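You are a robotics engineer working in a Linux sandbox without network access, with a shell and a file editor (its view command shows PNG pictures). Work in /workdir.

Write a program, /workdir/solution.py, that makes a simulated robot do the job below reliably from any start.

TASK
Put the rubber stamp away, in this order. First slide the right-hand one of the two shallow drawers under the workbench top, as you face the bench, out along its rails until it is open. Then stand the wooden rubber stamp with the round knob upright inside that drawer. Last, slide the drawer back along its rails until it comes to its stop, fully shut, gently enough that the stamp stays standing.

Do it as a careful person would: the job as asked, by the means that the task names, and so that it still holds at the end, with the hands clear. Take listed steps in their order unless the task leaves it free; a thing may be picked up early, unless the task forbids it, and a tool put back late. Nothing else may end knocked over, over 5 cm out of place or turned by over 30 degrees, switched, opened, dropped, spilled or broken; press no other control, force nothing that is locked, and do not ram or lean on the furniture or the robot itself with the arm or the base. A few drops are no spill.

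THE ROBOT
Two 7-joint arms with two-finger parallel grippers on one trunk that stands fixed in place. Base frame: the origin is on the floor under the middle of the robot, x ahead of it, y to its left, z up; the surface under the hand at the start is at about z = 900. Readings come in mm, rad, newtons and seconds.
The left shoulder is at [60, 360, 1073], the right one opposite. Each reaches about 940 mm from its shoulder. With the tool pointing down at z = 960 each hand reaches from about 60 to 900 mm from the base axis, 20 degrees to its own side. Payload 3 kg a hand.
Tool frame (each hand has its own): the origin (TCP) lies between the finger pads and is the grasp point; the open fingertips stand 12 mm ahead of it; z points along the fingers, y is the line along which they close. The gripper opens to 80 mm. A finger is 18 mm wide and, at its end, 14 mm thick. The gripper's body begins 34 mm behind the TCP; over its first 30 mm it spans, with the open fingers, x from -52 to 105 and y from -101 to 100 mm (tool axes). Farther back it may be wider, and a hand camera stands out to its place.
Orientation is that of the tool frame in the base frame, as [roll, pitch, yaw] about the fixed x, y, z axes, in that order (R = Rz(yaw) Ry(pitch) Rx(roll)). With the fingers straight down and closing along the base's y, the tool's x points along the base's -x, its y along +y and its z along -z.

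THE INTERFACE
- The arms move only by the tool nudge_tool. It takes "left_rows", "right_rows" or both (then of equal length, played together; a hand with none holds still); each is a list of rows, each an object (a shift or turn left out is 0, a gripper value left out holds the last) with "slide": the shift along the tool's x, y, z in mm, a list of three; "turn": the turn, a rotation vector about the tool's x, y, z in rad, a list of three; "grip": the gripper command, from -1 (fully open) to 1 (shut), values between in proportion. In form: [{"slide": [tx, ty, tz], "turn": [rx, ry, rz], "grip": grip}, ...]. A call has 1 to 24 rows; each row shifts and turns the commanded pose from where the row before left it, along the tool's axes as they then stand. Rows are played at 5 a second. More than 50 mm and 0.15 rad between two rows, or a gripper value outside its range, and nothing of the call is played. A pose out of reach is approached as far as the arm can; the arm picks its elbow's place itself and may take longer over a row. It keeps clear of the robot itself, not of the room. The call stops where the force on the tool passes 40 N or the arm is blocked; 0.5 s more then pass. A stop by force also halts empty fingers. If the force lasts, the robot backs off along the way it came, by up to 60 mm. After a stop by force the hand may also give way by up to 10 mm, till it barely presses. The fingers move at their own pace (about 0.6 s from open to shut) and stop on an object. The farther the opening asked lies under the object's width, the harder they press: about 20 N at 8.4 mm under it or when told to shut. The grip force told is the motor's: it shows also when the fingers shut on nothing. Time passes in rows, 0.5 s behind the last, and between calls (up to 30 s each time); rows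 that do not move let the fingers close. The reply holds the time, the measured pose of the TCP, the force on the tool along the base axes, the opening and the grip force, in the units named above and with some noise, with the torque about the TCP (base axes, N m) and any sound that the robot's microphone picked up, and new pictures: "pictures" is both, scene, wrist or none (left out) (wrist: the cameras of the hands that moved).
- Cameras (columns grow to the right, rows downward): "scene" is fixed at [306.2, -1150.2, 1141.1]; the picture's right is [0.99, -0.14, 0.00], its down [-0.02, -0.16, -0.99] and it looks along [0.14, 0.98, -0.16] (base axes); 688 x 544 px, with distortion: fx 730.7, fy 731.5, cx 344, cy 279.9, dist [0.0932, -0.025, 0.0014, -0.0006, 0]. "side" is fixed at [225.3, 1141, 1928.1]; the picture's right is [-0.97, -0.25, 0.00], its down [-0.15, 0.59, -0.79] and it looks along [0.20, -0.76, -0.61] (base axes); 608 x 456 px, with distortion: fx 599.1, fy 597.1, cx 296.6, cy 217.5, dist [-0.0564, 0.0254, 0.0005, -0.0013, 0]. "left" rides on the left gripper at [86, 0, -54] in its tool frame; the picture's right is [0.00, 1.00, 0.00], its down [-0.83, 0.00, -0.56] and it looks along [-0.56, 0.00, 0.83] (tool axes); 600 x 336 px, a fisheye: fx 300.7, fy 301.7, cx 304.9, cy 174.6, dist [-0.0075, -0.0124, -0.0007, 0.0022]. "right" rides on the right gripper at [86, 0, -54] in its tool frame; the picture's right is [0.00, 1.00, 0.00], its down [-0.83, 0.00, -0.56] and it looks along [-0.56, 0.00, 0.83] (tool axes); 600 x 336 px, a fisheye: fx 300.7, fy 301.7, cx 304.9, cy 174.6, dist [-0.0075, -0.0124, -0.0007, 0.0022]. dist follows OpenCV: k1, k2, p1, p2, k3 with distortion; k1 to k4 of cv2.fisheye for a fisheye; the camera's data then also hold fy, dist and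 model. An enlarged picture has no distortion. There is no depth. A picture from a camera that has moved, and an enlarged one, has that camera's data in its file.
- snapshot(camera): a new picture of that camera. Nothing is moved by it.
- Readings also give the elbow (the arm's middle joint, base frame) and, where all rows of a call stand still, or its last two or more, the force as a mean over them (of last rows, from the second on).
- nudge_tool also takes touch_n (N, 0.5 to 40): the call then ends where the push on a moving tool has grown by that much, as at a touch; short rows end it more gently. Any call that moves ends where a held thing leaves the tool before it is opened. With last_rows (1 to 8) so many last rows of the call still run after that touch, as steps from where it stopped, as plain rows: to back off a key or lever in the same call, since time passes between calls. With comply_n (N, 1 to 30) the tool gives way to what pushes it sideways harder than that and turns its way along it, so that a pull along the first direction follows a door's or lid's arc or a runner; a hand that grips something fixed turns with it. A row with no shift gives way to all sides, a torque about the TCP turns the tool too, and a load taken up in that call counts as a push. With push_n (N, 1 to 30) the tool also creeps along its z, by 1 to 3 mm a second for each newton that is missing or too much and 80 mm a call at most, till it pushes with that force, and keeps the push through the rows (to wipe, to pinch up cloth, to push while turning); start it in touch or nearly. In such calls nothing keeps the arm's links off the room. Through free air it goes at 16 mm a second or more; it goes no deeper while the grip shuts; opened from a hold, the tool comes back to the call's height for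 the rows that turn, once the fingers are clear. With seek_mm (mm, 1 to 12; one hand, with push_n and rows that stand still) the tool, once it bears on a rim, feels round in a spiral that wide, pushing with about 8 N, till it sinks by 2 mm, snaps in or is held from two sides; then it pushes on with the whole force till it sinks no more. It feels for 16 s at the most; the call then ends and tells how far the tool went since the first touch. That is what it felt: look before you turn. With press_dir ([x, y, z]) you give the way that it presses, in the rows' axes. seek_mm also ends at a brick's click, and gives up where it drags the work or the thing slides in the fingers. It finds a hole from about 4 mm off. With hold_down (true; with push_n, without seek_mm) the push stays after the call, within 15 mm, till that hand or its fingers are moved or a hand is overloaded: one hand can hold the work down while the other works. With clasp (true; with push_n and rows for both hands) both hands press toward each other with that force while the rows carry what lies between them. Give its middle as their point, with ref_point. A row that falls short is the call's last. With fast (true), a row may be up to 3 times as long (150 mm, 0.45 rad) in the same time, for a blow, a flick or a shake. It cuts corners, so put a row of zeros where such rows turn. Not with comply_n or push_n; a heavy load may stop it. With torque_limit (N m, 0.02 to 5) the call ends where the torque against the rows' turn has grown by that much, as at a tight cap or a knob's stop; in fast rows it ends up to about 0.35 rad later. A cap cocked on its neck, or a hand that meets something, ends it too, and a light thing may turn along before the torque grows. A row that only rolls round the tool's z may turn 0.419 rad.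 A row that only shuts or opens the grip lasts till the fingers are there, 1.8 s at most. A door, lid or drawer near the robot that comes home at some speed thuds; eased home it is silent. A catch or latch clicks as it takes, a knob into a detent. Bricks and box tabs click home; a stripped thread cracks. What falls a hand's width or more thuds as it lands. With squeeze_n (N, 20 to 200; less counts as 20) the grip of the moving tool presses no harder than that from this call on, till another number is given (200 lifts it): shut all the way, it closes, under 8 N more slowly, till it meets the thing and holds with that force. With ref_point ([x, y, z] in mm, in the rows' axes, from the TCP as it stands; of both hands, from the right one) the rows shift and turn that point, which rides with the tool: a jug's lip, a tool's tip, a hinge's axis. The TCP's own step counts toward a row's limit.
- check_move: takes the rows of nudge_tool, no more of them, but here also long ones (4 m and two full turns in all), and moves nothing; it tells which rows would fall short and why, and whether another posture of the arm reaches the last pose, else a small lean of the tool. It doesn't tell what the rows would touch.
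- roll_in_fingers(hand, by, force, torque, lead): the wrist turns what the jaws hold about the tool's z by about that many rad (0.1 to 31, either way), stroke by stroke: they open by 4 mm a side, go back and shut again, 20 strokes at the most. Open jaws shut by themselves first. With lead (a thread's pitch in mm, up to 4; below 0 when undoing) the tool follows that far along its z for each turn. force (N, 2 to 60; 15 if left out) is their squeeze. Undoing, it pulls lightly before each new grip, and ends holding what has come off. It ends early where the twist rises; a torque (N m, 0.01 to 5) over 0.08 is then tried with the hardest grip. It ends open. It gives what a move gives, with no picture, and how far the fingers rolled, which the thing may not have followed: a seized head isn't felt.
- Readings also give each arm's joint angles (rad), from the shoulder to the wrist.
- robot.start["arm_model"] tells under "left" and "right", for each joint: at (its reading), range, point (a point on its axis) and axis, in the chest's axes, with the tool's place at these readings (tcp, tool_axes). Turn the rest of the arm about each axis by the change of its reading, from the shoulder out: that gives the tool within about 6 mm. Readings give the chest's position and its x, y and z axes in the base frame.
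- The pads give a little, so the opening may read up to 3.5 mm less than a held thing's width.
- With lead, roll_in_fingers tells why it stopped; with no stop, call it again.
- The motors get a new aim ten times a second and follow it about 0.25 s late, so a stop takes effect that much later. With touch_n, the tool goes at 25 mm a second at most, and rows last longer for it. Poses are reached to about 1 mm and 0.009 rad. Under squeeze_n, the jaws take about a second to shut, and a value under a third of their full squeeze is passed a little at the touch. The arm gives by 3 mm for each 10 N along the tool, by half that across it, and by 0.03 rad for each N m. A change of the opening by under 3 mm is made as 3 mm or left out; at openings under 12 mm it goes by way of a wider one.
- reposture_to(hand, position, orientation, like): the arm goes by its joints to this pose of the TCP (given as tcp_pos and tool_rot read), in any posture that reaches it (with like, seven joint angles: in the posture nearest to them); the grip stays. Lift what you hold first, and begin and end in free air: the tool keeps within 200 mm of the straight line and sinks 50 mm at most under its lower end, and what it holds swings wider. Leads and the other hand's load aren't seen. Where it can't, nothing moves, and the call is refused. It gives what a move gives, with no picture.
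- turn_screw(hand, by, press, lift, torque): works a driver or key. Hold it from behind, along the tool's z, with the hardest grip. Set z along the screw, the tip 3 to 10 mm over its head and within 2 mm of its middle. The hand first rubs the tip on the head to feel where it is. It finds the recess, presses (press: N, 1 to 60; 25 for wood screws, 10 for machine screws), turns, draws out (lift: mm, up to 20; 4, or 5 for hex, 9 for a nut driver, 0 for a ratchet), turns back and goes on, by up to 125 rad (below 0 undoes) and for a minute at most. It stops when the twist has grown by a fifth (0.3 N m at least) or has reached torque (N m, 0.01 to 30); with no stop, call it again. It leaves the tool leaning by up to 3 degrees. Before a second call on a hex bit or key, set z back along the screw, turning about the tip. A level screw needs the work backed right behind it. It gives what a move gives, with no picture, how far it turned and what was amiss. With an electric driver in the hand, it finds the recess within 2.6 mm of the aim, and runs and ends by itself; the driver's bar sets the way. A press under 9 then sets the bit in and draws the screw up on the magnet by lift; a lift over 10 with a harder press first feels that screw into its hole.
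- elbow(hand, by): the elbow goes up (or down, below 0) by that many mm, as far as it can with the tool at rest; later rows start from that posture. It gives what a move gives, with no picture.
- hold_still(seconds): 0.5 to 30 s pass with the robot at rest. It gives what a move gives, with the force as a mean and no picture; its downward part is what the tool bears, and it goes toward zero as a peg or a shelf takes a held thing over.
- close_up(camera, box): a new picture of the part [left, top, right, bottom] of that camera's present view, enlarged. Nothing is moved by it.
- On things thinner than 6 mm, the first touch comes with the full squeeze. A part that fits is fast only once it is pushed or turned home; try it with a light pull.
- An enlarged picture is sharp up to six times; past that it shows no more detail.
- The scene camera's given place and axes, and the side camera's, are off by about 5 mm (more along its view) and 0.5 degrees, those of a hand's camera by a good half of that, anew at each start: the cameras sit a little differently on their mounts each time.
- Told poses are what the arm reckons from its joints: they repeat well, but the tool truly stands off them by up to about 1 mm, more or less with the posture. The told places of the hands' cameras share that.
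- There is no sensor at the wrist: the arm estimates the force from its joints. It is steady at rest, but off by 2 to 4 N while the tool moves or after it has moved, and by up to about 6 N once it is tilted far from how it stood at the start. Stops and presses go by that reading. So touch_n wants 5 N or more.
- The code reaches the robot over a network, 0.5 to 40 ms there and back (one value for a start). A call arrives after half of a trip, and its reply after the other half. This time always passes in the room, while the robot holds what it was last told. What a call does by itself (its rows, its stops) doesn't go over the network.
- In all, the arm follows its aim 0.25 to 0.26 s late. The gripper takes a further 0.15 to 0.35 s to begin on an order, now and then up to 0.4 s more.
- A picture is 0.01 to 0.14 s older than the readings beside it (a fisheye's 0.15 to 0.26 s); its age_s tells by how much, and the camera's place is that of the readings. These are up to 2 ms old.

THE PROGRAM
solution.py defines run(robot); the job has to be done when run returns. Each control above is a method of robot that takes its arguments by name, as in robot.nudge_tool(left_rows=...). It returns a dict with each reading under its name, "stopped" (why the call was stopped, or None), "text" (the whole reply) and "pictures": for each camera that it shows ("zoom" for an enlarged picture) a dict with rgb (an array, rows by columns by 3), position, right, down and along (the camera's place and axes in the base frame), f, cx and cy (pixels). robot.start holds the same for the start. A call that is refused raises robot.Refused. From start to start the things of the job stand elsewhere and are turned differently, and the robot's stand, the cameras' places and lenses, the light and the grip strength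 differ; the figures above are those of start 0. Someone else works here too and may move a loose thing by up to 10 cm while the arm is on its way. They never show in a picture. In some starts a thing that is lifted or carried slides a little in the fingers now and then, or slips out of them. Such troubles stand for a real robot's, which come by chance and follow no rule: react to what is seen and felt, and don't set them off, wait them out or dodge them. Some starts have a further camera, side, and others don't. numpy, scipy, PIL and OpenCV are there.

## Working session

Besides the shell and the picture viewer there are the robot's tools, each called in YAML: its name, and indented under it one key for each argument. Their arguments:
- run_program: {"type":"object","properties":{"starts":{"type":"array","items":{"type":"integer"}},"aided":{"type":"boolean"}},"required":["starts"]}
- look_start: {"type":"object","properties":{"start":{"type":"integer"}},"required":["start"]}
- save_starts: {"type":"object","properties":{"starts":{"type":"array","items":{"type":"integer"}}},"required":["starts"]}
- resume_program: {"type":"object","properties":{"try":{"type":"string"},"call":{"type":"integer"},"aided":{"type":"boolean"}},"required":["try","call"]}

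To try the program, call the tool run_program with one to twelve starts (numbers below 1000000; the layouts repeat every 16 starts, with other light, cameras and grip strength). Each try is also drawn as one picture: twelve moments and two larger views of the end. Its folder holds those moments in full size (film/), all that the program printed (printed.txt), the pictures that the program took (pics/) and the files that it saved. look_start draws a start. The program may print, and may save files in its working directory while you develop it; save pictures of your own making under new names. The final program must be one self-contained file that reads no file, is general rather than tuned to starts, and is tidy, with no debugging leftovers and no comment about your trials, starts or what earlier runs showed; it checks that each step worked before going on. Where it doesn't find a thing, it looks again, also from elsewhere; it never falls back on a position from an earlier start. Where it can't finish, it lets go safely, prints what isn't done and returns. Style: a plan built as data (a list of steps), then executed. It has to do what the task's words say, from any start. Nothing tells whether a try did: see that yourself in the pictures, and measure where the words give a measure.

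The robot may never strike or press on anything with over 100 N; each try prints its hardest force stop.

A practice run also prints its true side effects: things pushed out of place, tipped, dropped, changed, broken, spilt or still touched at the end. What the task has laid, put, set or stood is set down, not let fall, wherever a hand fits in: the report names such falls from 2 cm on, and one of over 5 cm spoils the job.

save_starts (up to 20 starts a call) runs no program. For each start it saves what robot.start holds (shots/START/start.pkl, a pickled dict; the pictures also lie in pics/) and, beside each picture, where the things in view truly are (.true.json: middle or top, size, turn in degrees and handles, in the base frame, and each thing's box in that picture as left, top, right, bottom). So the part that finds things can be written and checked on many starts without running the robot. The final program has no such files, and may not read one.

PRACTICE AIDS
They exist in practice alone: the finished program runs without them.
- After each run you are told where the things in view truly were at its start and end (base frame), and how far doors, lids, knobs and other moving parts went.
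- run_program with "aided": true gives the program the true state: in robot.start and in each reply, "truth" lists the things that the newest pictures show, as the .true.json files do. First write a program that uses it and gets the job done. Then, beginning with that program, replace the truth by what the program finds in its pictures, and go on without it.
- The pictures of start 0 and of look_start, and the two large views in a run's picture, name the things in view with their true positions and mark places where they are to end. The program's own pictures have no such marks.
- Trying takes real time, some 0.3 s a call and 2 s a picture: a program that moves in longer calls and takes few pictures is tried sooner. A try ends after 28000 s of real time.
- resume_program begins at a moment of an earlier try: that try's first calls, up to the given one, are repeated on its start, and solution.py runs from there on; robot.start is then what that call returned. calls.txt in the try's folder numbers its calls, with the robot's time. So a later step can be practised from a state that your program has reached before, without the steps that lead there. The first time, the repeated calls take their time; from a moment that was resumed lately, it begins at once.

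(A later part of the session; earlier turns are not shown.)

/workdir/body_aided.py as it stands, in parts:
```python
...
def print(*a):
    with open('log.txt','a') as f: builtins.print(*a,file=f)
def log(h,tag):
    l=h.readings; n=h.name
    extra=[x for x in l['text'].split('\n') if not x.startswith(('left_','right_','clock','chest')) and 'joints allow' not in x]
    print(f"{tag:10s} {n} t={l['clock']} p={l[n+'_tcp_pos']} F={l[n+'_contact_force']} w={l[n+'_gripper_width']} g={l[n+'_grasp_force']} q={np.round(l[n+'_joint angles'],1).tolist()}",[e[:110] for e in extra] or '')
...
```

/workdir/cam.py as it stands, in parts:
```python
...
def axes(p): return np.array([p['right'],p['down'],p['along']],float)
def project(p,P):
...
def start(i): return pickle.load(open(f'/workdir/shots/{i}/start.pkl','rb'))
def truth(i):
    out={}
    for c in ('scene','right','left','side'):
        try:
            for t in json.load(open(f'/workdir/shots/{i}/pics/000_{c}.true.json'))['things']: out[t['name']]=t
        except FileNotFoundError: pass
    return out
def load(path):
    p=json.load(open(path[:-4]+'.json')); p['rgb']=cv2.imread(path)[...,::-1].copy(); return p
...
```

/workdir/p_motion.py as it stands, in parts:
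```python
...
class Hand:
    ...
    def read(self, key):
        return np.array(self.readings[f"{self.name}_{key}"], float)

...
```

View /workdir/v/a.jpg

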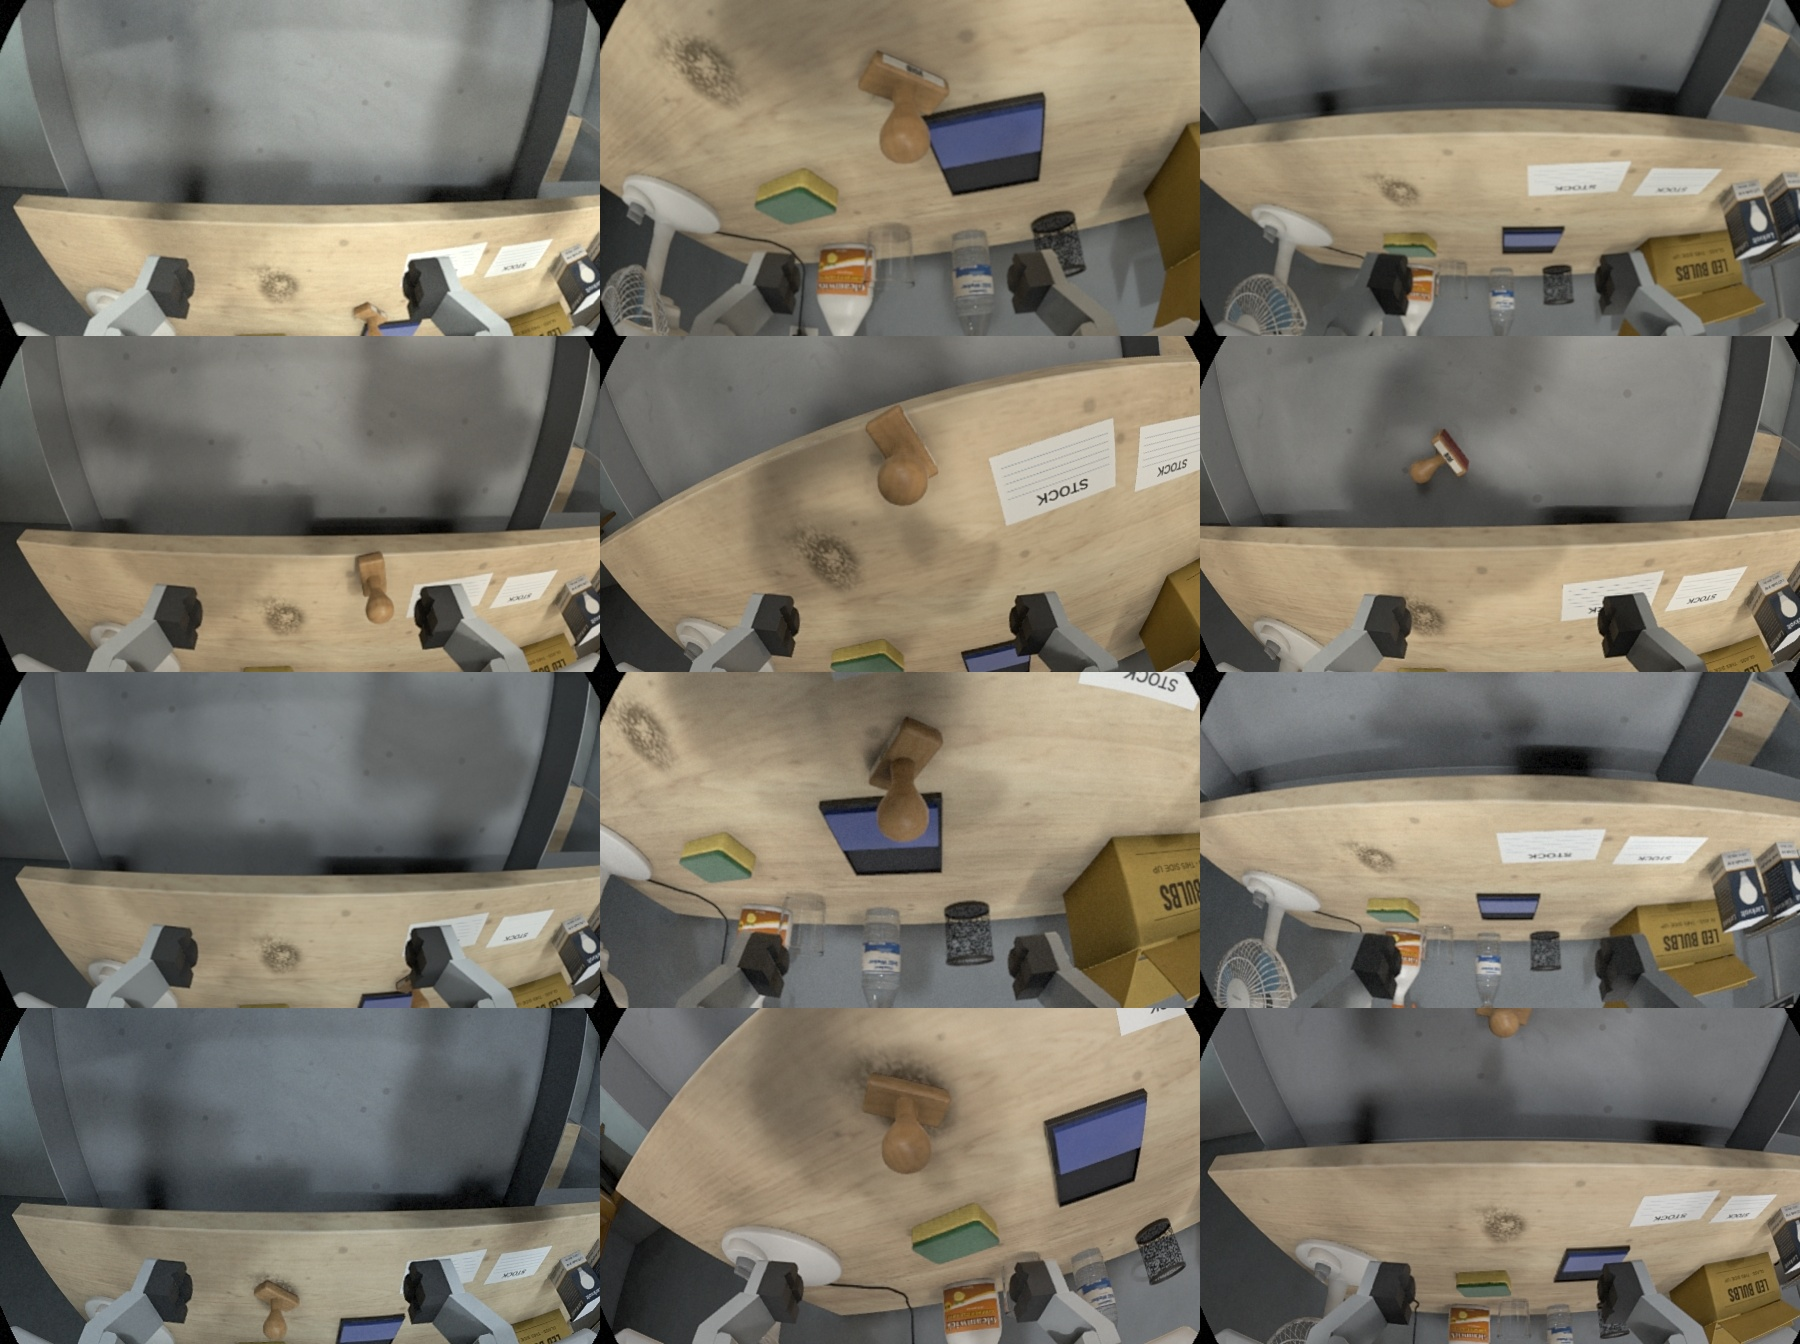

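View /workdir/v/b.jpg

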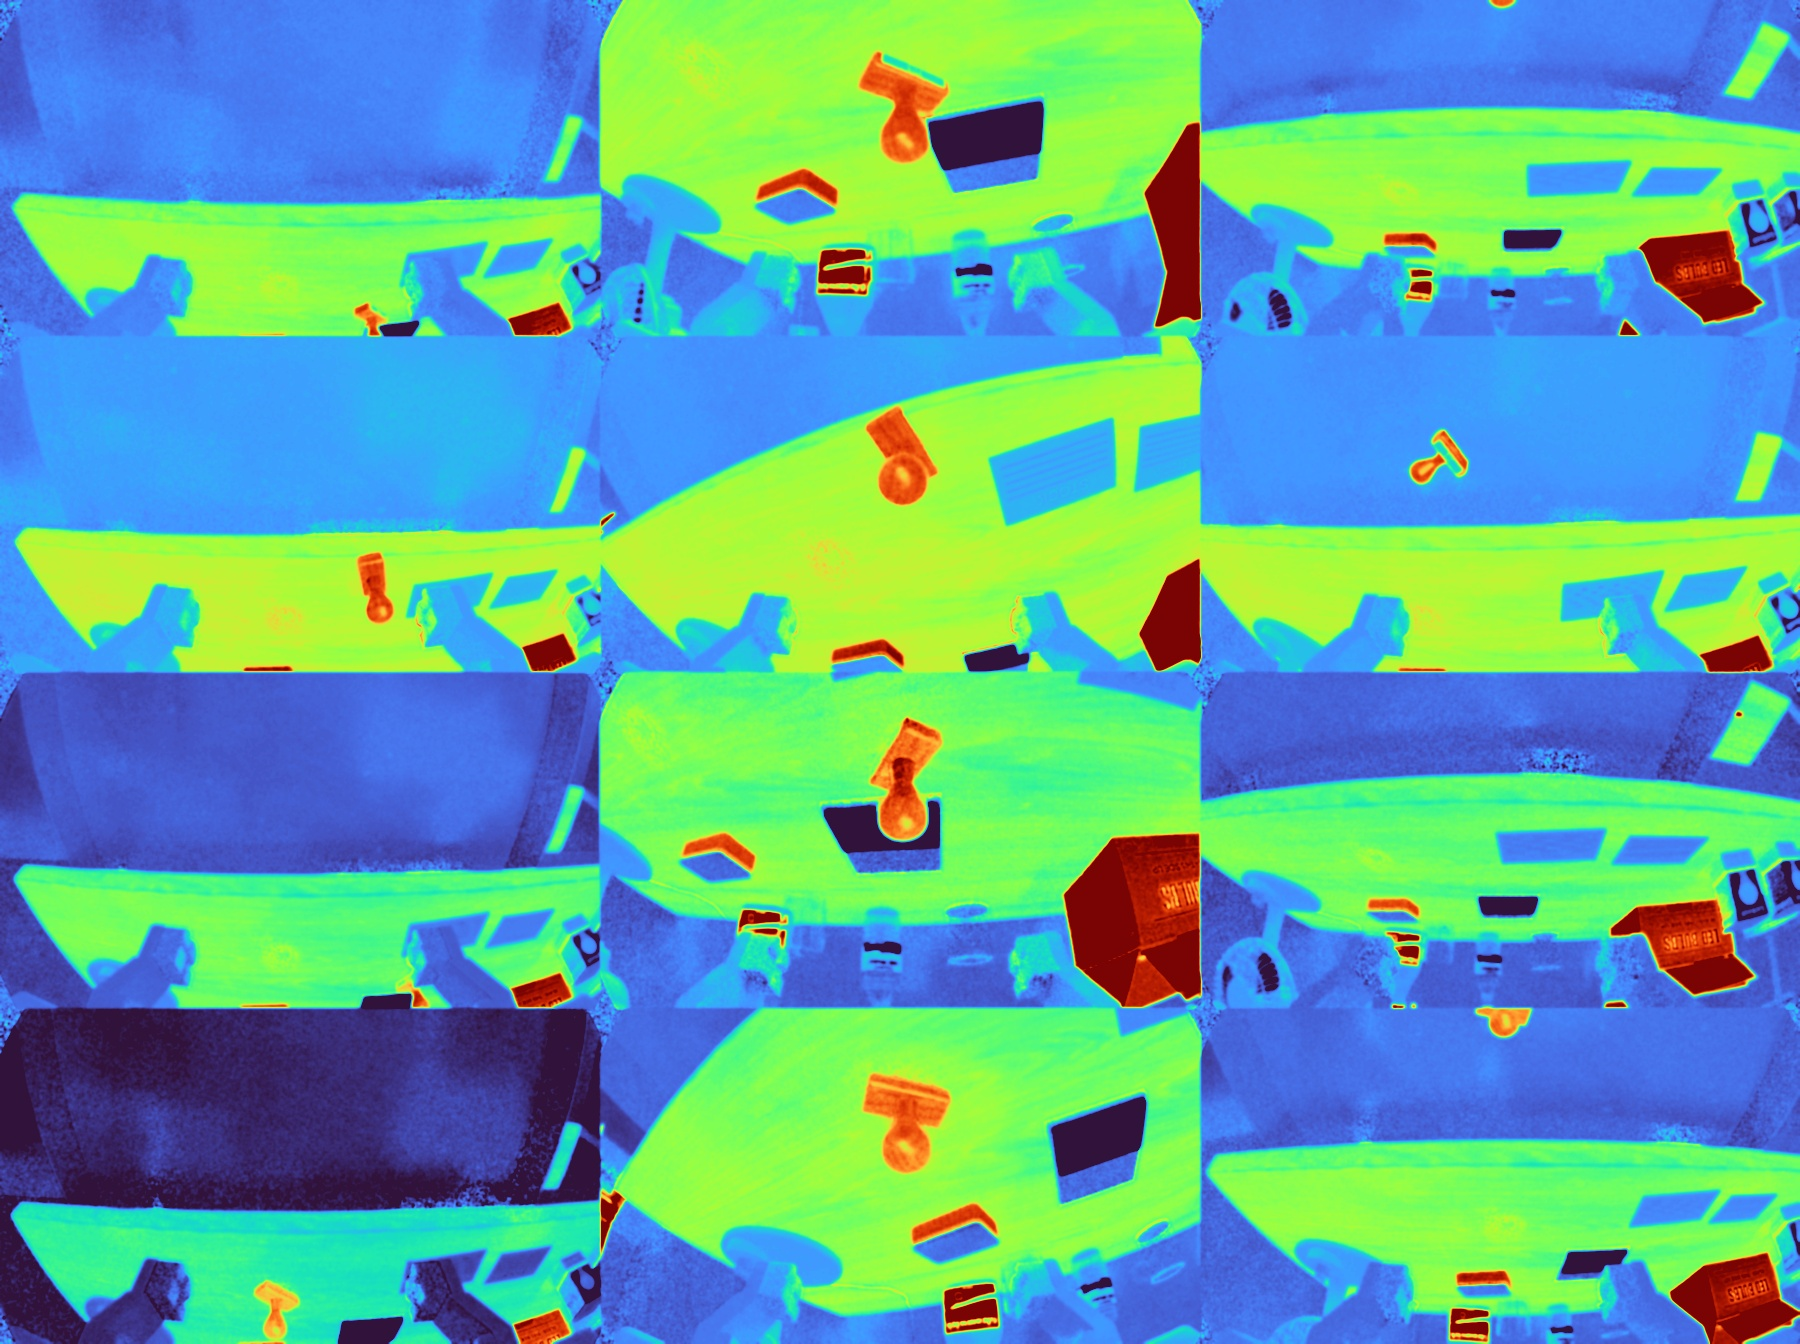

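```bash
cd /workdir && cat > t4.py <<'E'
import glob,cv2,numpy as np,re
from cam import *
np.set_printoptions(precision=2,suppress=True,linewidth=200)
def chroma(rgb):
    f=np.log(cv2.GaussianBlur(rgb.astype(np.float32),(0,0),1.0)+4)
    return np.dstack([f[...,0]-f[...,1],f[...,1]-f[...,2],f.mean(-1)])
def samp(p,P):
    uv=project(p,np.array(P,float)); c=chroma(p['rgb']); H,W=c.shape[:2]
    ok=(uv[:,0]>3)&(uv[:,0]<W-3)&(uv[:,1]>3)&(uv[:,1]<H-3)
    if not ok.any(): return np.full(3,np.nan)
    uv=uv[ok].astype(int); return np.median(c[uv[:,1],uv[:,0]],0)
for s in (16,17,18,19,20,23,25,26):
    T=truth(s%16); bar=np.array([t for n,t in T.items() if 'drawer' in n][0]['handles'][0]); st=np.array([t for n,t in T.items() if 'stamp' in n][0]['centre'])
    g=np.mgrid[0:1:12j,0:1:12j].reshape(2,-1).T
    wood=bar+np.c_[g[:,0]*150,g[:,1]*600-350,0*g[:,0]+102]
    fs=sorted(glob.glob(f'runs/009_start{s}/pics/*.png'))
    print('==',s)
    for f in fs:
        n=int(f.split('/')[-1][:3])
        if n in (3,4) or 40<n<54:
            p=load(f); c=chroma(p['rgb']); 
            grey=np.median(c[10:70,200:400].reshape(-1,3),0)
            k=st+[0,0,23]+np.random.default_rng(0).uniform(-5,5,(30,3))
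            w=samp(p,wood)
            print(f[-13:-4],'top-of-pic',grey,'wood',w,'stamp-wood',samp(p,k)-w,'sponge-wood',samp(p,bar+[[262,-71,112]])-w)
E
python t4.py
```

```text
== 16
/003_left top-of-pic [-0.05  0.04  4.68] wood [0.13 0.28 4.92] stamp-wood [-0.16 -0.25 -0.83] sponge-wood [-0.01  0.06 -0.42]
004_right top-of-pic [-0.06  0.05  4.6 ] wood [0.12 0.27 5.09] stamp-wood [ 0.15  0.15 -0.26] sponge-wood [-0.18 -0.25 -1.68]
047_right top-of-pic [-0.03  0.03  4.99] wood [0.12 0.28 5.12] stamp-wood [nan nan nan] sponge-wood [nan nan nan]
/051_left top-of-pic [0.14 0.28 4.53] wood [0.14 0.28 4.76] stamp-wood [ 0.14  0.13 -0.2 ] sponge-wood [ 0.01  0.16 -0.23]
/053_left top-of-pic [0.14 0.27 4.49] wood [0.14 0.28 4.71] stamp-wood [ 0.18  0.23 -0.36] sponge-wood [ 0.01  0.11 -0.13]
== 17
/004_left top-of-pic [-0.    0.07  4.75] wood [0.17 0.3  5.02] stamp-wood [-0.01 -0.03 -0.59] sponge-wood [-0.12 -0.19 -0.8 ]
048_right top-of-pic [-0.05 -0.01  4.98] wood [0.1  0.22 5.04] stamp-wood [ 0.16  0.21 -0.15] sponge-wood [nan nan nan]
/053_left top-of-pic [0.17 0.3  4.9 ] wood [0.18 0.31 4.91] stamp-wood [ 0.14  0.16 -0.54] sponge-wood [ 0.03  0.35 -0.55]
== 18
/003_left top-of-pic [-0.05 -0.02  4.55] wood [0.14 0.22 4.76] stamp-wood [ 0.15  0.19 -0.18] sponge-wood [-0.15 -0.23 -0.7 ]
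004_right top-of-pic [-0.05 -0.04  4.39] wood [0.13 0.19 4.84] stamp-wood [ 0.14  0.15 -0.23] sponge-wood [-0.14 -0.19 -1.71]
047_right top-of-pic [-0.03 -0.06  4.69] wood [0.13 0.2  4.74] stamp-wood [ 0.12  0.14 -0.02] sponge-wood [nan nan nan]
/051_left top-of-pic [0.14 0.21 4.86] wood [0.15 0.22 4.78] stamp-wood [ 0.14  0.15 -0.37] sponge-wood [ 0.01  0.26 -0.42]
/053_left top-of-pic [0.13 0.21 4.86] wood [0.14 0.22 4.77] stamp-wood [ 0.14  0.16 -0.44] sponge-wood [ 0.11  0.57 -1.17]
== 19
/003_left top-of-pic [-0.02  0.06  4.62] wood [0.16 0.3  4.8 ] stamp-wood [-0.12 -0.2  -1.98] sponge-wood [-0.14 -0.23 -0.91]
004_right top-of-pic [-0.02  0.08  4.53] wood [0.16 0.31 4.88] stamp-wood [ 0.15  0.19 -0.4 ] sponge-wood [-0.16 -0.19 -1.75]
048_right top-of-pic [0.01 0.06 4.71] wood [0.17 0.32 4.79] stamp-wood [ 0.14  0.2  -0.11] sponge-wood [nan nan nan]
/052_left top-of-pic [0.02 0.05 4.39] wood [0.17 0.3  4.76] stamp-wood [ 0.15  0.15 -0.3 ] sponge-wood [ 0.01  0.06 -0.3 ]
== 20
/003_left top-of-pic [-0.06 -0.    4.73] wood [0.12 0.23 5.02] stamp-wood [ 0.19  0.23 -0.59] sponge-wood [-0.26 -0.23 -2.28]
004_right top-of-pic [-0.08  0.    4.37] wood [0.1  0.23 4.84] stamp-wood [ 0.16  0.15 -0.48] sponge-wood [-0.2  -0.19 -1.78]
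048_right top-of-pic [-0.05 -0.01  4.62] wood [0.1  0.24 4.81] stamp-wood [ 0.21  0.29 -0.69] sponge-wood [nan nan nan]
/052_left top-of-pic [0.13 0.24 4.41] wood [0.13 0.24 4.75] stamp-wood [ 0.19  0.26 -0.54] sponge-wood [0.01 0.02 0.05]
== 23
/003_left top-of-pic [-0.04  0.07  4.6 ] wood [0.13 0.3  4.84] stamp-wood [ 0.13  0.18 -0.12] sponge-wood [-0.19 -0.19 -0.82]
004_right top-of-pic [-0.06  0.05  4.5 ] wood [0.11 0.27 4.96] stamp-wood [ 0.14  0.16 -0.29] sponge-wood [-0.15 -0.19 -1.68]
047_right top-of-pic [-0.03  0.04  4.74] wood [0.12 0.28 4.9 ] stamp-wood [ 0.16  0.16 -0.33] sponge-wood [nan nan nan]
051_right top-of-pic [0.11 0.27 4.76] wood [0.12 0.28 4.91] stamp-wood [ 0.15  0.17 -0.36] sponge-wood [ 0.03  0.51 -0.59]
== 25
/003_left top-of-pic [-0.08  0.03  4.54] wood [0.1  0.27 4.77] stamp-wood [-0.15 -0.22 -0.82] sponge-wood [-0.15 -0.23 -0.83]
004_right top-of-pic [-0.06  0.02  4.12] wood [0.13 0.25 4.61] stamp-wood [-0.17 -0.22 -0.35] sponge-wood [-0.19 -0.19 -1.39]
046_right top-of-pic [-0.03  0.    4.42] wood [0.13 0.26 4.53] stamp-wood [nan nan nan] sponge-wood [nan nan nan]
/051_left top-of-pic [0.12 0.28 4.24] wood [0.12 0.28 4.58] stamp-wood [ 0.13  0.11 -0.2 ] sponge-wood [ 0.18  0.25 -0.46]
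== 26
/003_left top-of-pic [-0.04 -0.    4.51] wood [0.14 0.24 4.8 ] stamp-wood [ 0.17  0.19 -0.21] sponge-wood [-0.15 -0.21 -0.75]
004_right top-of-pic [-0.13 -0.05  4.27] wood [0.05 0.19 4.81] stamp-wood [ 0.13  0.11 -0.19] sponge-wood [-0.19 -0.24 -1.64]
047_right top-of-pic [-0.1  -0.06  4.58] wood [0.06 0.19 4.73] stamp-wood [ 0.17  0.23 -0.2 ] sponge-wood [nan nan nan]
/051_left top-of-pic [0.14 0.23 4.7 ] wood [0.15 0.24 4.79] stamp-wood [ 0.13  0.13 -0.37] sponge-wood [ 0.02  0.28 -0.46]
```

```bash
cd /workdir && python - <<'E'
import re,glob
for f in sorted(glob.glob('runs/009_*/log.txt')):
    L=open(f).read().split('\n')
    def P(l): 
        m=re.search(r'p=\[([^\]]*)\] F=\[([^\]]*)\] w=(\S+) g=(\S+)',l); return [eval(m[1]),eval(m[2]),float(m[3]),float(m[4])]
    pk=[P(l) for l in L if l.startswith('poke')]
    g=[i for i,l in enumerate(L) if l.startswith('grip')][0]
    G=P(L[g]); S=[P(l) for l in L[g+1:g+10]]
    print(f[9:16],'g',G[3],'F',[round(s[1][0]-G[1][0]) for s in S[:6]],'dx',[round(s[0][0]-G[0][0],1) for s in S[:5]],'z',[round(s[0][2]-798,1) for s in S[6:9]],'pokes',[p[0][0] for p in pk],[l for l in L if l.startswith('opened')][0][:12],[l[:32] for l in L if 'stop at' in l])
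E
cat kin.py | head -70
python - <<'E'
import sys; sys.path.insert(0,'/workdir')
from cam import *
for i in range(16):
    T=truth(i); bar=[t for n,t in T.items() if 'drawer' in n][0]['handles'][0]; st=[t for n,t in T.items() if 'stamp' in n][0]
    s=start(i)
    print(i,bar,st['centre'][:2],st['yaw'],s['left_tcp_pos'],s['right_tcp_pos'],list(s['pictures']))
E
```

```text
start16 g 37.7 F [9, 15, 19, 14, 8, 3] dx [-0.7, -1.7, -3.4, -9.3, -16.5] z [0.1, 0.8, 2.0] pokes [595.2, 595.3] opened 416.4 ['   stop at [-1.7 -0.5  0.6] stop']
start17 g 25.4 F [8, 14, 21, 15, 14, 5] dx [-0.7, -1.6, -3.0, -8.9, -14.8] z [0.1, 0.3, 1.2] pokes [595.4, 595.4] opened 416.1 ['   stop at [3.  0.6 0.4] stopped']
start18 g 21.1 F [9, 15, 21, 17, 11, 6] dx [-0.5, -1.6, -3.4, -8.6, -14.2] z [0.0, 0.6, 1.8] pokes [595.4, 595.3] opened 416.7 ['   stop at [-1.4  0.1  0.5] stop']
start19 g 45.5 F [9, 14, 21, 17, 12, 4] dx [0.0, -0.9, -2.9, -8.0, -13.5] z [-1.5, -3.9, -6.9] pokes [644.6, 647.3] opened 407.5 []
start20 g 28.4 F [9, 15, 21, 15, 11, 8] dx [-0.4, -2.0, -2.8, -9.0, -14.7] z [0.4, 0.7, 1.6] pokes [645.3, 645.4] opened 416.1 ['   stop at [ 0.5 -0.1  0.9] stop']
start23 g 29.1 F [7, 15, 20, 15, 12, 6] dx [-0.1, -1.4, -2.9, -8.6, -15.2] z [0.7, 1.1, 2.1] pokes [645.3, 645.5] opened 416.3 ['   stop at [ 3.  -0.9  1.3] stop']
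start25 g 31.4 F [8, 15, 21, 18, 13, 7] dx [0.0, -1.3, -2.6, -8.2, -13.7] z [-1.6, -3.9, -6.6] pokes [594.8, 594.9] opened 405.5 ['   stop at [18.8 -3.   3.4] stop']
start26 g 23.4 F [9, 16, 20, 16, 12, 6] dx [-0.5, -1.8, -3.2, -8.8, -13.9] z [0.3, 0.6, 1.5] pokes [595.1, 595.2] opened 416.2 ['   stop at [1.8 0.2 0.5] stopped']
import numpy as np
from scipy.spatial.transform import Rotation as Rot
from scipy.optimize import least_squares
def rodr(a,t):
    K=np.array([[0,-a[2],a[1]],[a[2],0,-a[0]],[-a[1],a[0],0]])
    return np.eye(3)+np.sin(t)*K+(1-np.cos(t))*K@K
class Arm:
    def __init__(s,start,hand):
        m=start['arm_model'][hand]; c=np.array(start['chest position'])
        s.q0=np.array(m['at']); s.lim=np.array(m['range']); s.pt=np.array(m['point'])+c
        s.ax=np.array(m['axis']); s.ax/=np.linalg.norm(s.ax,axis=1,keepdims=True)
        s.tcp=np.array(m['tcp'])+c; s.R0=Rot.from_matrix(np.array(m['tool_axes']).T).as_matrix()
    def fk(s,q):
        R=np.eye(3); t=np.zeros(3); P=[];A=[]
        for i in range(7):
            P.append(R@s.pt[i]+t); A.append(R@s.ax[i])
            r=rodr(s.ax[i],q[i]-s.q0[i]); t=R@(s.pt[i]-r@s.pt[i])+t; R=R@r
        return R@s.tcp+t,R@s.R0,np.array(P),np.array(A)
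    def ik(s,p,Rt,q,n=60,pref=None,k=0.0):
        q=np.array(q,float)
        for _ in range(n):
            x,R,P,A=s.fk(q)
            e=np.r_[(p-x)/300,Rot.from_matrix(Rt@R.T).as_rotvec()]
            J=np.vstack([np.cross(A,x-P).T/300,A.T])
            Ji=J.T@np.linalg.inv(J@J.T+1e-3*np.eye(6))
            dq=Ji@e
            if k:
                mid=s.lim.mean(1); half=(s.lim[:,1]-s.lim[:,0])/2
                g=-((q-mid)/half)**3
                dq+=k*(np.eye(7)-Ji@J)@g
            m=np.abs(dq).max()
            if m>0.3: dq*=0.3/m
            q=np.clip(q+dq,s.lim[:,0],s.lim[:,1])
            if m<1e-4: break
        x,R,P,A=s.fk(q)
        return q,np.linalg.norm(p-x),np.linalg.norm(Rot.from_matrix(Rt@R.T).as_rotvec())
def handle_R(yaw,pitch,side):
    z=np.array([np.cos(pitch),0,-np.sin(pitch)]); x=np.array([0,side,0.]); y=np.cross(z,x)
    return Rot.from_euler('z',yaw).as_matrix()@np.stack([x,y,z],1)
0 [614.0, -9.0, 798.0] [799.0, 105.0] -138.0 [533.4, 352.3, 1126.9] [625.6, -220.8, 1140.3] ['scene', 'right', 'left', 'side']
1 [614.0, 91.0, 798.0] [703.0, 91.0] -91.0 [538.2, 330.5, 1140.0] [581.5, -121.9, 1156.6] ['scene', 'right', 'left', 'side']
2 [614.0, 41.0, 798.0] [660.0, 70.0] 54.0 [584.4, 382.5, 1125.6] [502.7, -192.6, 1136.4] ['scene', 'right', 'left', 'side']
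3 [664.0, 91.0, 798.0] [673.0, 169.0] -167.0 [442.8, 329.7, 1175.2] [526.4, -47.1, 1155.7] ['scene', 'right', 'left', 'side']
4 [664.0, 91.0, 798.0] [846.0, 276.0] -33.0 [430.5, 431.2, 1094.3] [565.0, -5.4, 1130.4] ['scene', 'right', 'left', 'side']
5 [664.0, 91.0, 798.0] [725.0, 88.0] 86.0 [516.8, 285.7, 1128.9] [679.3, -108.1, 1094.4] ['scene', 'right', 'left', 'side']
6 [564.0, 141.0, 798.0] [704.0, 122.0] -122.0 [507.4, 468.6, 1151.3] [665.8, -86.5, 1144.4] ['scene', 'right', 'left', 'side']
7 [664.0, 91.0, 798.0] [698.0, -8.0] -38.0 [574.9, 283.2, 1162.5] [664.2, -150.3, 1163.7] ['scene', 'right', 'left', 'side']
8 [564.0, 141.0, 798.0] [867.0, 366.0] -29.0 [448.7, 507.4, 1094.8] [567.8, 24.5, 1122.5] ['scene', 'right', 'left', 'side']
9 [614.0, 91.0, 798.0] [809.0, 33.0] -177.0 [500.3, 244.0, 1106.9] [520.5, -175.2, 1129.5] ['scene', 'right', 'left', 'side']
10 [614.0, 41.0, 798.0] [716.0, 8.0] 46.0 [488.2, 185.4, 1088.9] [616.0, -216.7, 1168.3] ['scene', 'right', 'left', 'side']
11 [664.0, 41.0, 798.0] [795.0, -70.0] -35.0 [498.2, 158.9, 1135.8] [575.7, -287.8, 1100.0] ['scene', 'right', 'left', 'side']
12 [714.0, -9.0, 798.0] [757.0, -24.0] -129.0 [656.2, 241.0, 1144.3] [462.2, -250.5, 1164.4] ['scene', 'right', 'left', 'side']
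13 [664.0, 41.0, 798.0] [917.0, 277.0] -76.0 [492.2, 324.1, 1152.7] [510.1, -72.4, 1155.5] ['scene', 'right', 'left', 'side']
14 [664.0, 91.0, 798.0] [864.0, 83.0] 128.0 [501.9, 275.7, 1137.1] [591.4, -134.9, 1144.6] ['scene', 'right', 'left', 'side']
15 [534.0, -405.0, 798.0] [486.0, -561.0] 123.0 [548.7, -94.8, 1146.1] [356.1, -410.9, 1172.2] ['scene', 'right', 'left', 'side']
```

```bash
cd /workdir && cat > t5.py <<'E'
import glob,cv2,numpy as np
from cam import *
from scipy.spatial.transform import Rotation as Rot
def crop(p,P,half,scale,draw=()):
    uv=project(p,P); x,y=int(uv[0]-half[0]),int(uv[1]-half[1])
    M=np.array([[scale,0,-x*scale],[0,scale,-y*scale]],float)
    im=cv2.warpAffine(p['rgb'][...,::-1].copy(),M,(2*half[0]*scale,2*half[1]*scale),flags=cv2.INTER_CUBIC)
    im=(255*(im/255.)**0.6).astype(np.uint8)
    for q in draw:
        for u in (project(p,q)-[x,y])*scale: cv2.circle(im,(int(u[0]),int(u[1])),2,(0,0,255),-1)
    return im
half=np.array([[0,0],[0,15],[1,30],[3,44],[7,55],[15,62],[26,64],[38,64]],float)
bow=np.array([[d,s*l,0] for s in (1,-1) for d,l in half])
rows=[]
for s in (16,19):
    T=truth(s%16); bar=np.array([t for n,t in T.items() if 'drawer' in n][0]['handles'][0])
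    fs=sorted(glob.glob(f'runs/009_start{s}/pics/*right.png'))
    a=load(fs[3]); b=load(fs[4]); c=load(fs[-1])
    rows.append(np.hstack([crop(a,bar,(100,56),3,[bar+bow]),cv2.resize(crop(b,bar+[0,30,0],(150,140),2,[bar+bow]),(360,336)),crop(c,bar+[-415,20,0],(250,168),1,[bar+bow-[415,0,0]])]))
cv2.imwrite('v/a.jpg',np.vstack(rows))
E
python t5.py
```

```text
(no output)
```

View /workdir/v/a.jpg

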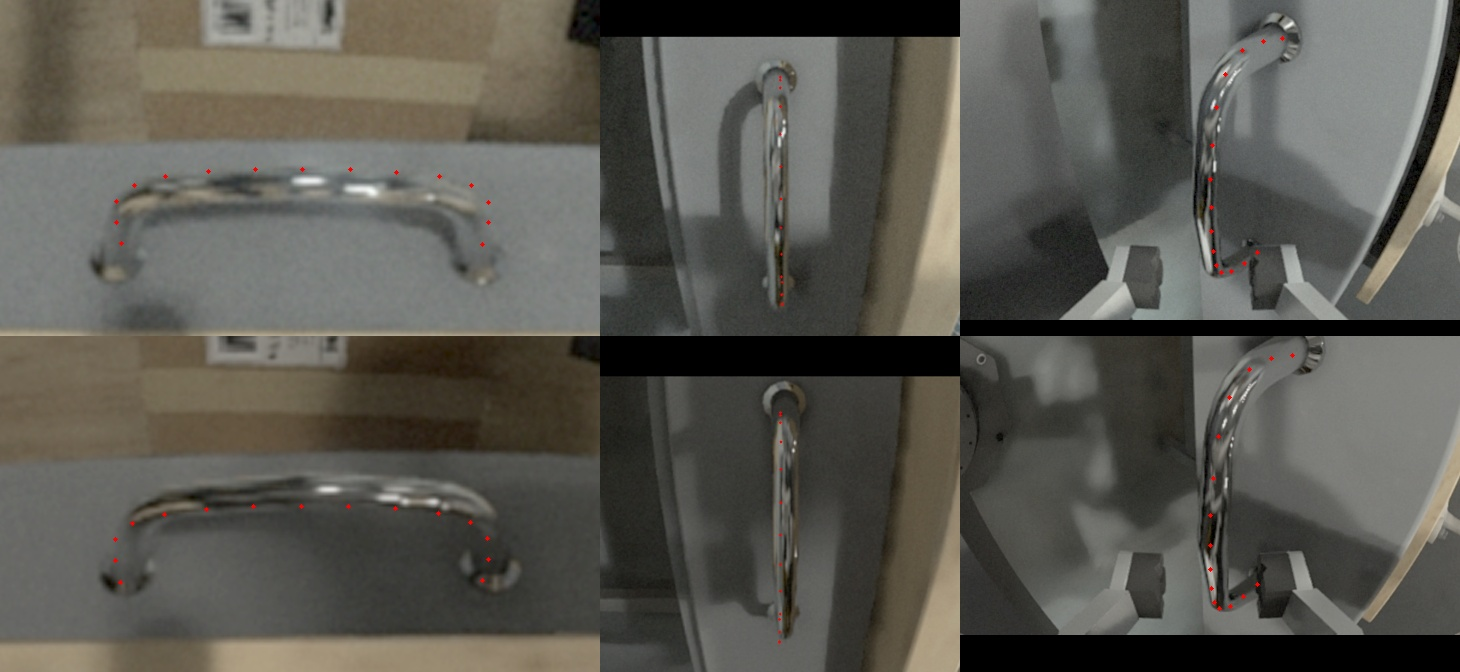

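```bash
cd /workdir && cat > t6.py <<'E'
import glob,cv2,numpy as np
from cam import *
from scipy.spatial.transform import Rotation as Rot
def tool_pic(p):
    q=dict(p); q['position']=[86,0,-54]; q['right']=[0,1,0]; 
    a=np.radians(34); q['down']=[-np.cos(a),0,-np.sin(a)]; q['along']=[-np.sin(a),0,np.cos(a)]; return q
for i in range(16):
    s=start(i)
    for n in ('left','right'):
        p=s['pictures'][n]; R=Rot.from_euler('xyz',s[n+'_tool_rot']).as_matrix()
        if i<5 or i==15: print(i,n,np.round((np.array(p['position'])-s[n+'_tcp_pos'])@R,1),np.round(np.array(p['along'])@R,3),np.round(np.array(p['right'])@R,3),p['f'],p['cx'],p['cy'],p['rgb'].shape,s[n+'_gripper_width'])
ims=[]
for f in ['runs/009_start16/pics/051_left.png','runs/009_start19/pics/052_left.png','runs/009_start26/pics/004_right.png','runs/009_start20/pics/003_left.png']:
    p=tool_pic(load(f)); row=[]
    for sg in (-1,1):
        box=np.array([[x,sg*y,z] for x in(-9,9) for y in(40,54) for z in(-6,12)],float)
        c=project(p,np.array([0,sg*50,0.])); x,y=int(c[0]-55),int(c[1]-50); S=4
        M=np.array([[S,0,-x*S],[0,S,-y*S]],float)
        im=cv2.warpAffine(p['rgb'][...,::-1].copy(),M,(440,400),flags=cv2.INTER_CUBIC); im=(255*(im/255.)**0.55).astype(np.uint8)
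        uv=((project(p,box)-[x,y])*S).astype(int)
        for a in range(8):
            for b in (1,2,4):
                if not a&b: cv2.line(im,tuple(map(int,uv[a])),tuple(map(int,uv[a|b])),(0,0,255),1)
        row.append(im)
    ims.append(np.hstack(row))
cv2.imwrite('v/a.jpg',np.vstack([np.hstack(ims[:2]),np.hstack(ims[2:])]))
E
python t6.py
```

```text
0 left [ 85.8  -0.4 -54.2] [-0.562  0.002  0.827] [ 0.     1.    -0.002] 300.7 304.9 174.6 (336, 600, 3) 80.1
0 right [ 86.1   0.  -54.1] [-0.562  0.001  0.827] [-0.     1.    -0.002] 300.7 304.9 174.6 (336, 600, 3) 80.1
1 left [ 86.8  -0.4 -54.5] [-0.563 -0.001  0.827] [0.    1.    0.002] 300.7 304.9 174.6 (336, 600, 3) 79.9
1 right [ 86.1  -0.  -54.2] [-0.562 -0.002  0.827] [-0.002  1.     0.001] 300.7 304.9 174.6 (336, 600, 3) 79.9
2 left [ 86.8  -0.1 -54.4] [-0.562  0.001  0.827] [-0.002  1.    -0.002] 300.7 304.9 174.6 (336, 600, 3) 80.1
2 right [ 86.4  -0.2 -54.5] [-0.562  0.     0.827] [-0.002  1.    -0.001] 300.7 304.9 174.6 (336, 600, 3) 80.1
3 left [ 86.1   1.1 -54.4] [-0.562  0.003  0.827] [ 0.001  1.    -0.002] 300.7 304.9 174.6 (336, 600, 3) 80.0
3 right [ 86.1   0.  -54.6] [-0.563  0.002  0.826] [-0.     1.    -0.002] 300.7 304.9 174.6 (336, 600, 3) 80.0
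4 left [ 85.9   0.4 -54.4] [-0.562 -0.     0.827] [-0.  1. -0.] 300.7 304.9 174.6 (336, 600, 3) 80.2
4 right [ 86.1  -0.3 -54.4] [-0.562  0.001  0.827] [-0.     1.    -0.001] 300.7 304.9 174.6 (336, 600, 3) 80.2
15 left [ 85.8  -0.8 -54.3] [-0.562 -0.     0.827] [0.    1.    0.001] 300.7 304.9 174.6 (336, 600, 3) 80.0
15 right [ 86.2  -0.1 -54.5] [-0.562 -0.     0.827] [-0.001  1.     0.   ] 300.7 304.9 174.6 (336, 600, 3) 80.0
```

View /workdir/v/a.jpg

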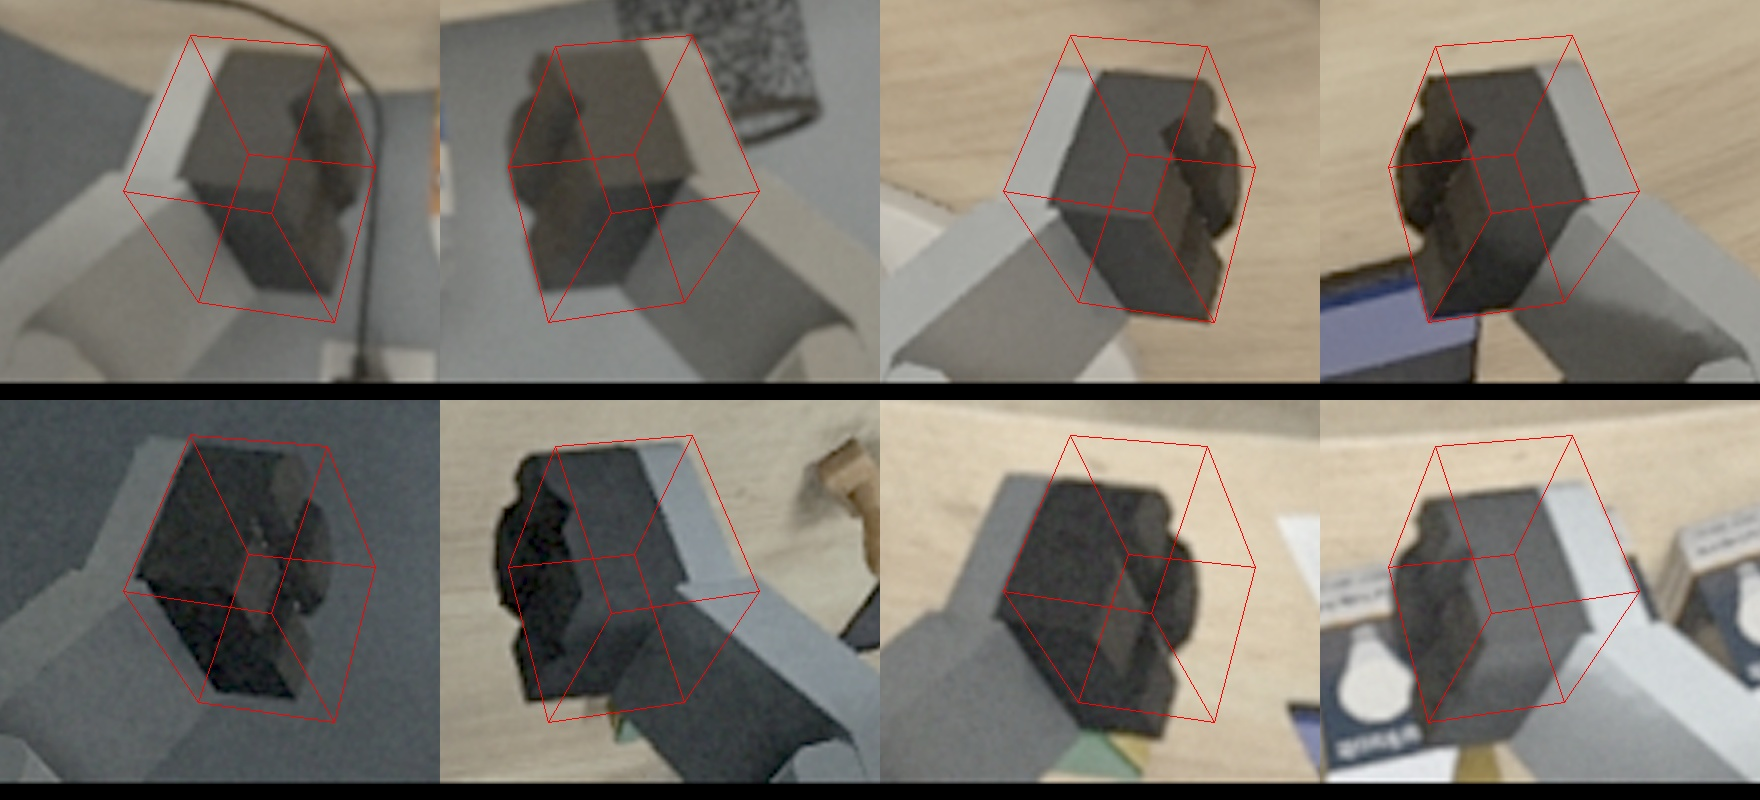

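```bash
cd /workdir && cat > t7.py <<'E'
import glob,cv2,numpy as np
from cam import *
from scipy.optimize import minimize
from scipy.ndimage import map_coordinates
from itertools import product
a=np.arcsin(0.562)
def tool_pic(p):
    q=dict(p); q['position']=[86.1,0,-54.3]; q['right']=[0,1,0]
    q['down']=[-np.cos(a),0,-np.sin(a)]; q['along']=[-np.sin(a),0,np.cos(a)]
    q['L']=np.log(cv2.GaussianBlur(p['rgb'].astype(np.float32).mean(-1),(0,0),1.0)+10); return q
sets=[]
for r in sorted(glob.glob('runs/009_*'))+['runs/008_start13','runs/008_start15']:
    for n in ('left','right'):
        fs=sorted(glob.glob(f'{r}/pics/*_{n}.png'))[:2]
        sets.append([tool_pic(load(f)) for f in fs])
for i in range(13):
    for n in ('left','right'): sets.append([tool_pic(start(i)['pictures'][n])])
V0=np.array([[9,9.5,11.4],[9,0,11.4],[-6,0,11.4],[-9,0,-5.6],[-9,9,-5.6],[9,9.5,-5.6]],float)
def pts(V):
    t=np.linspace(.12,.88,6)[:,None]; out=[]
    for sg in (1,-1):
        W=(V+[0,40,0])*[1,sg,1]
        out.append(np.array([p+t*(q-p) for p,q in zip(W,np.roll(W,-1,0))]))
    return np.array(out)  # 2,6,6,3
def score(ps,V,D):
    P=pts(V); A=axes(ps[0]); uv0=project(ps[0],P); d=uv0[:,:,-1]-uv0[:,:,0]; n=np.stack([d[...,1],-d[...,0]],-1); n/=np.linalg.norm(n,axis=-1,keepdims=True)
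    n*=np.sign(((uv0.mean(2)-uv0.mean((1,2))[:,None])*n).sum(-1))[...,None]
    uv=project(ps[0],P[None]-(D@A)[:,None,None,None]); s=0
    for p in ps:
        f=lambda u:map_coordinates(p['L'],[u[...,1],u[...,0]],order=1,mode='nearest')
        s=s+np.tanh((f(uv+1.5*n[None,:,:,None])-f(uv-1.5*n[None,:,:,None]))/0.5).mean((1,2,3))
    return s/len(ps)
G=np.array(list(product(np.arange(-7,7.1,.7),np.arange(-7,7.1,.7),np.arange(-9,9.1,3))))
def fit(ps,V,x0=None):
    if x0 is None: x0=G[score(ps,V,G).argmax()]
    r=minimize(lambda x:-score(ps,V,x[None])[0],x0,method='Nelder-Mead',options=dict(initial_simplex=x0+np.vstack([np.zeros(3),np.diag([.5,.5,2])]),xatol=.05,fatol=1e-4)); return r.x,-r.fun
V=V0.copy(); np.set_printoptions(precision=2,suppress=True,linewidth=200)
X=np.array([fit(ps,V)[0] for ps in sets])
for it in range(3):
    print('mean',X.mean(0),'sd',X.std(0),np.mean([score(ps,V,x[None])[0] for ps,x in zip(sets,X)]))
    A=axes(sets[0][0])
    def mk(z):
        W=V.copy(); W[:,1]+=z[:6]; W[[0,1,5],2]+=z[[6,7,8]]; W[[2,3,4],0]+=z[[9,10,11]]; return W
    r=minimize(lambda z:-np.mean([score(ps,mk(z),x[None])[0] for ps,x in zip(sets[::2],X[::2])]),np.zeros(12),method='Powell',options=dict(maxiter=2,xtol=.05),bounds=[(-2.5,2.5)]*12)
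    V=mk(r.x); R=[fit(ps,V,x) for ps,x in zip(sets,X)]; X=np.array([r[0] for r in R])
print(V); print('mean',X.mean(0),'sd',X.std(0)); print(np.array([r[1] for r in R]))
X2=np.array([fit(ps,V)[0] for ps in sets]); print(np.abs(X2-X).max(0))
d=np.array([fit(ps[:1],V)[0]-fit(ps[1:],V)[0] for ps in sets[:20]]); print('between pictures',d.std(0),np.abs(d).max(0))
np.save('v/V.npy',V)
E
time python t7.py
```

```text
mean [ 0.66 -0.45 -0.61] sd [1.37 1.62 3.36] 0.6946037
mean [ 0.63 -0.41 -0.59] sd [1.36 1.52 3.3 ] 0.8996106
mean [ 0.63 -0.41 -0.58] sd [1.36 1.52 3.31] 0.9028672
[[ 9.    9.55  9.44]
 [ 9.   -0.83  9.25]
 [-7.75  0.74 11.4 ]
 [-8.05  0.47 -5.6 ]
 [-8.37  8.68 -5.6 ]
 [ 9.    9.73 -4.59]]
mean [ 0.63 -0.42 -0.59] sd [1.36 1.53 3.31]
[0.89 0.87 0.94 0.82 0.95 0.87 0.91 0.86 0.94 0.89 0.93 0.89 0.92 0.84 0.91 0.87 0.94 0.87 0.8  0.94 0.9  0.93 0.95 0.9  0.91 0.94 0.93 0.94 0.92 0.87 0.93 0.92 0.9  0.9  0.94 0.84 0.89 0.91 0.96
 0.89 0.92 0.89 0.94 0.89 0.9  0.91]
[0.02 0.05 0.06]
between pictures [0.08 0.09 0.1 ] [0.17 0.27 0.22]
real	0m9.759s
user	0m14.098s
sys	0m1.073s
```

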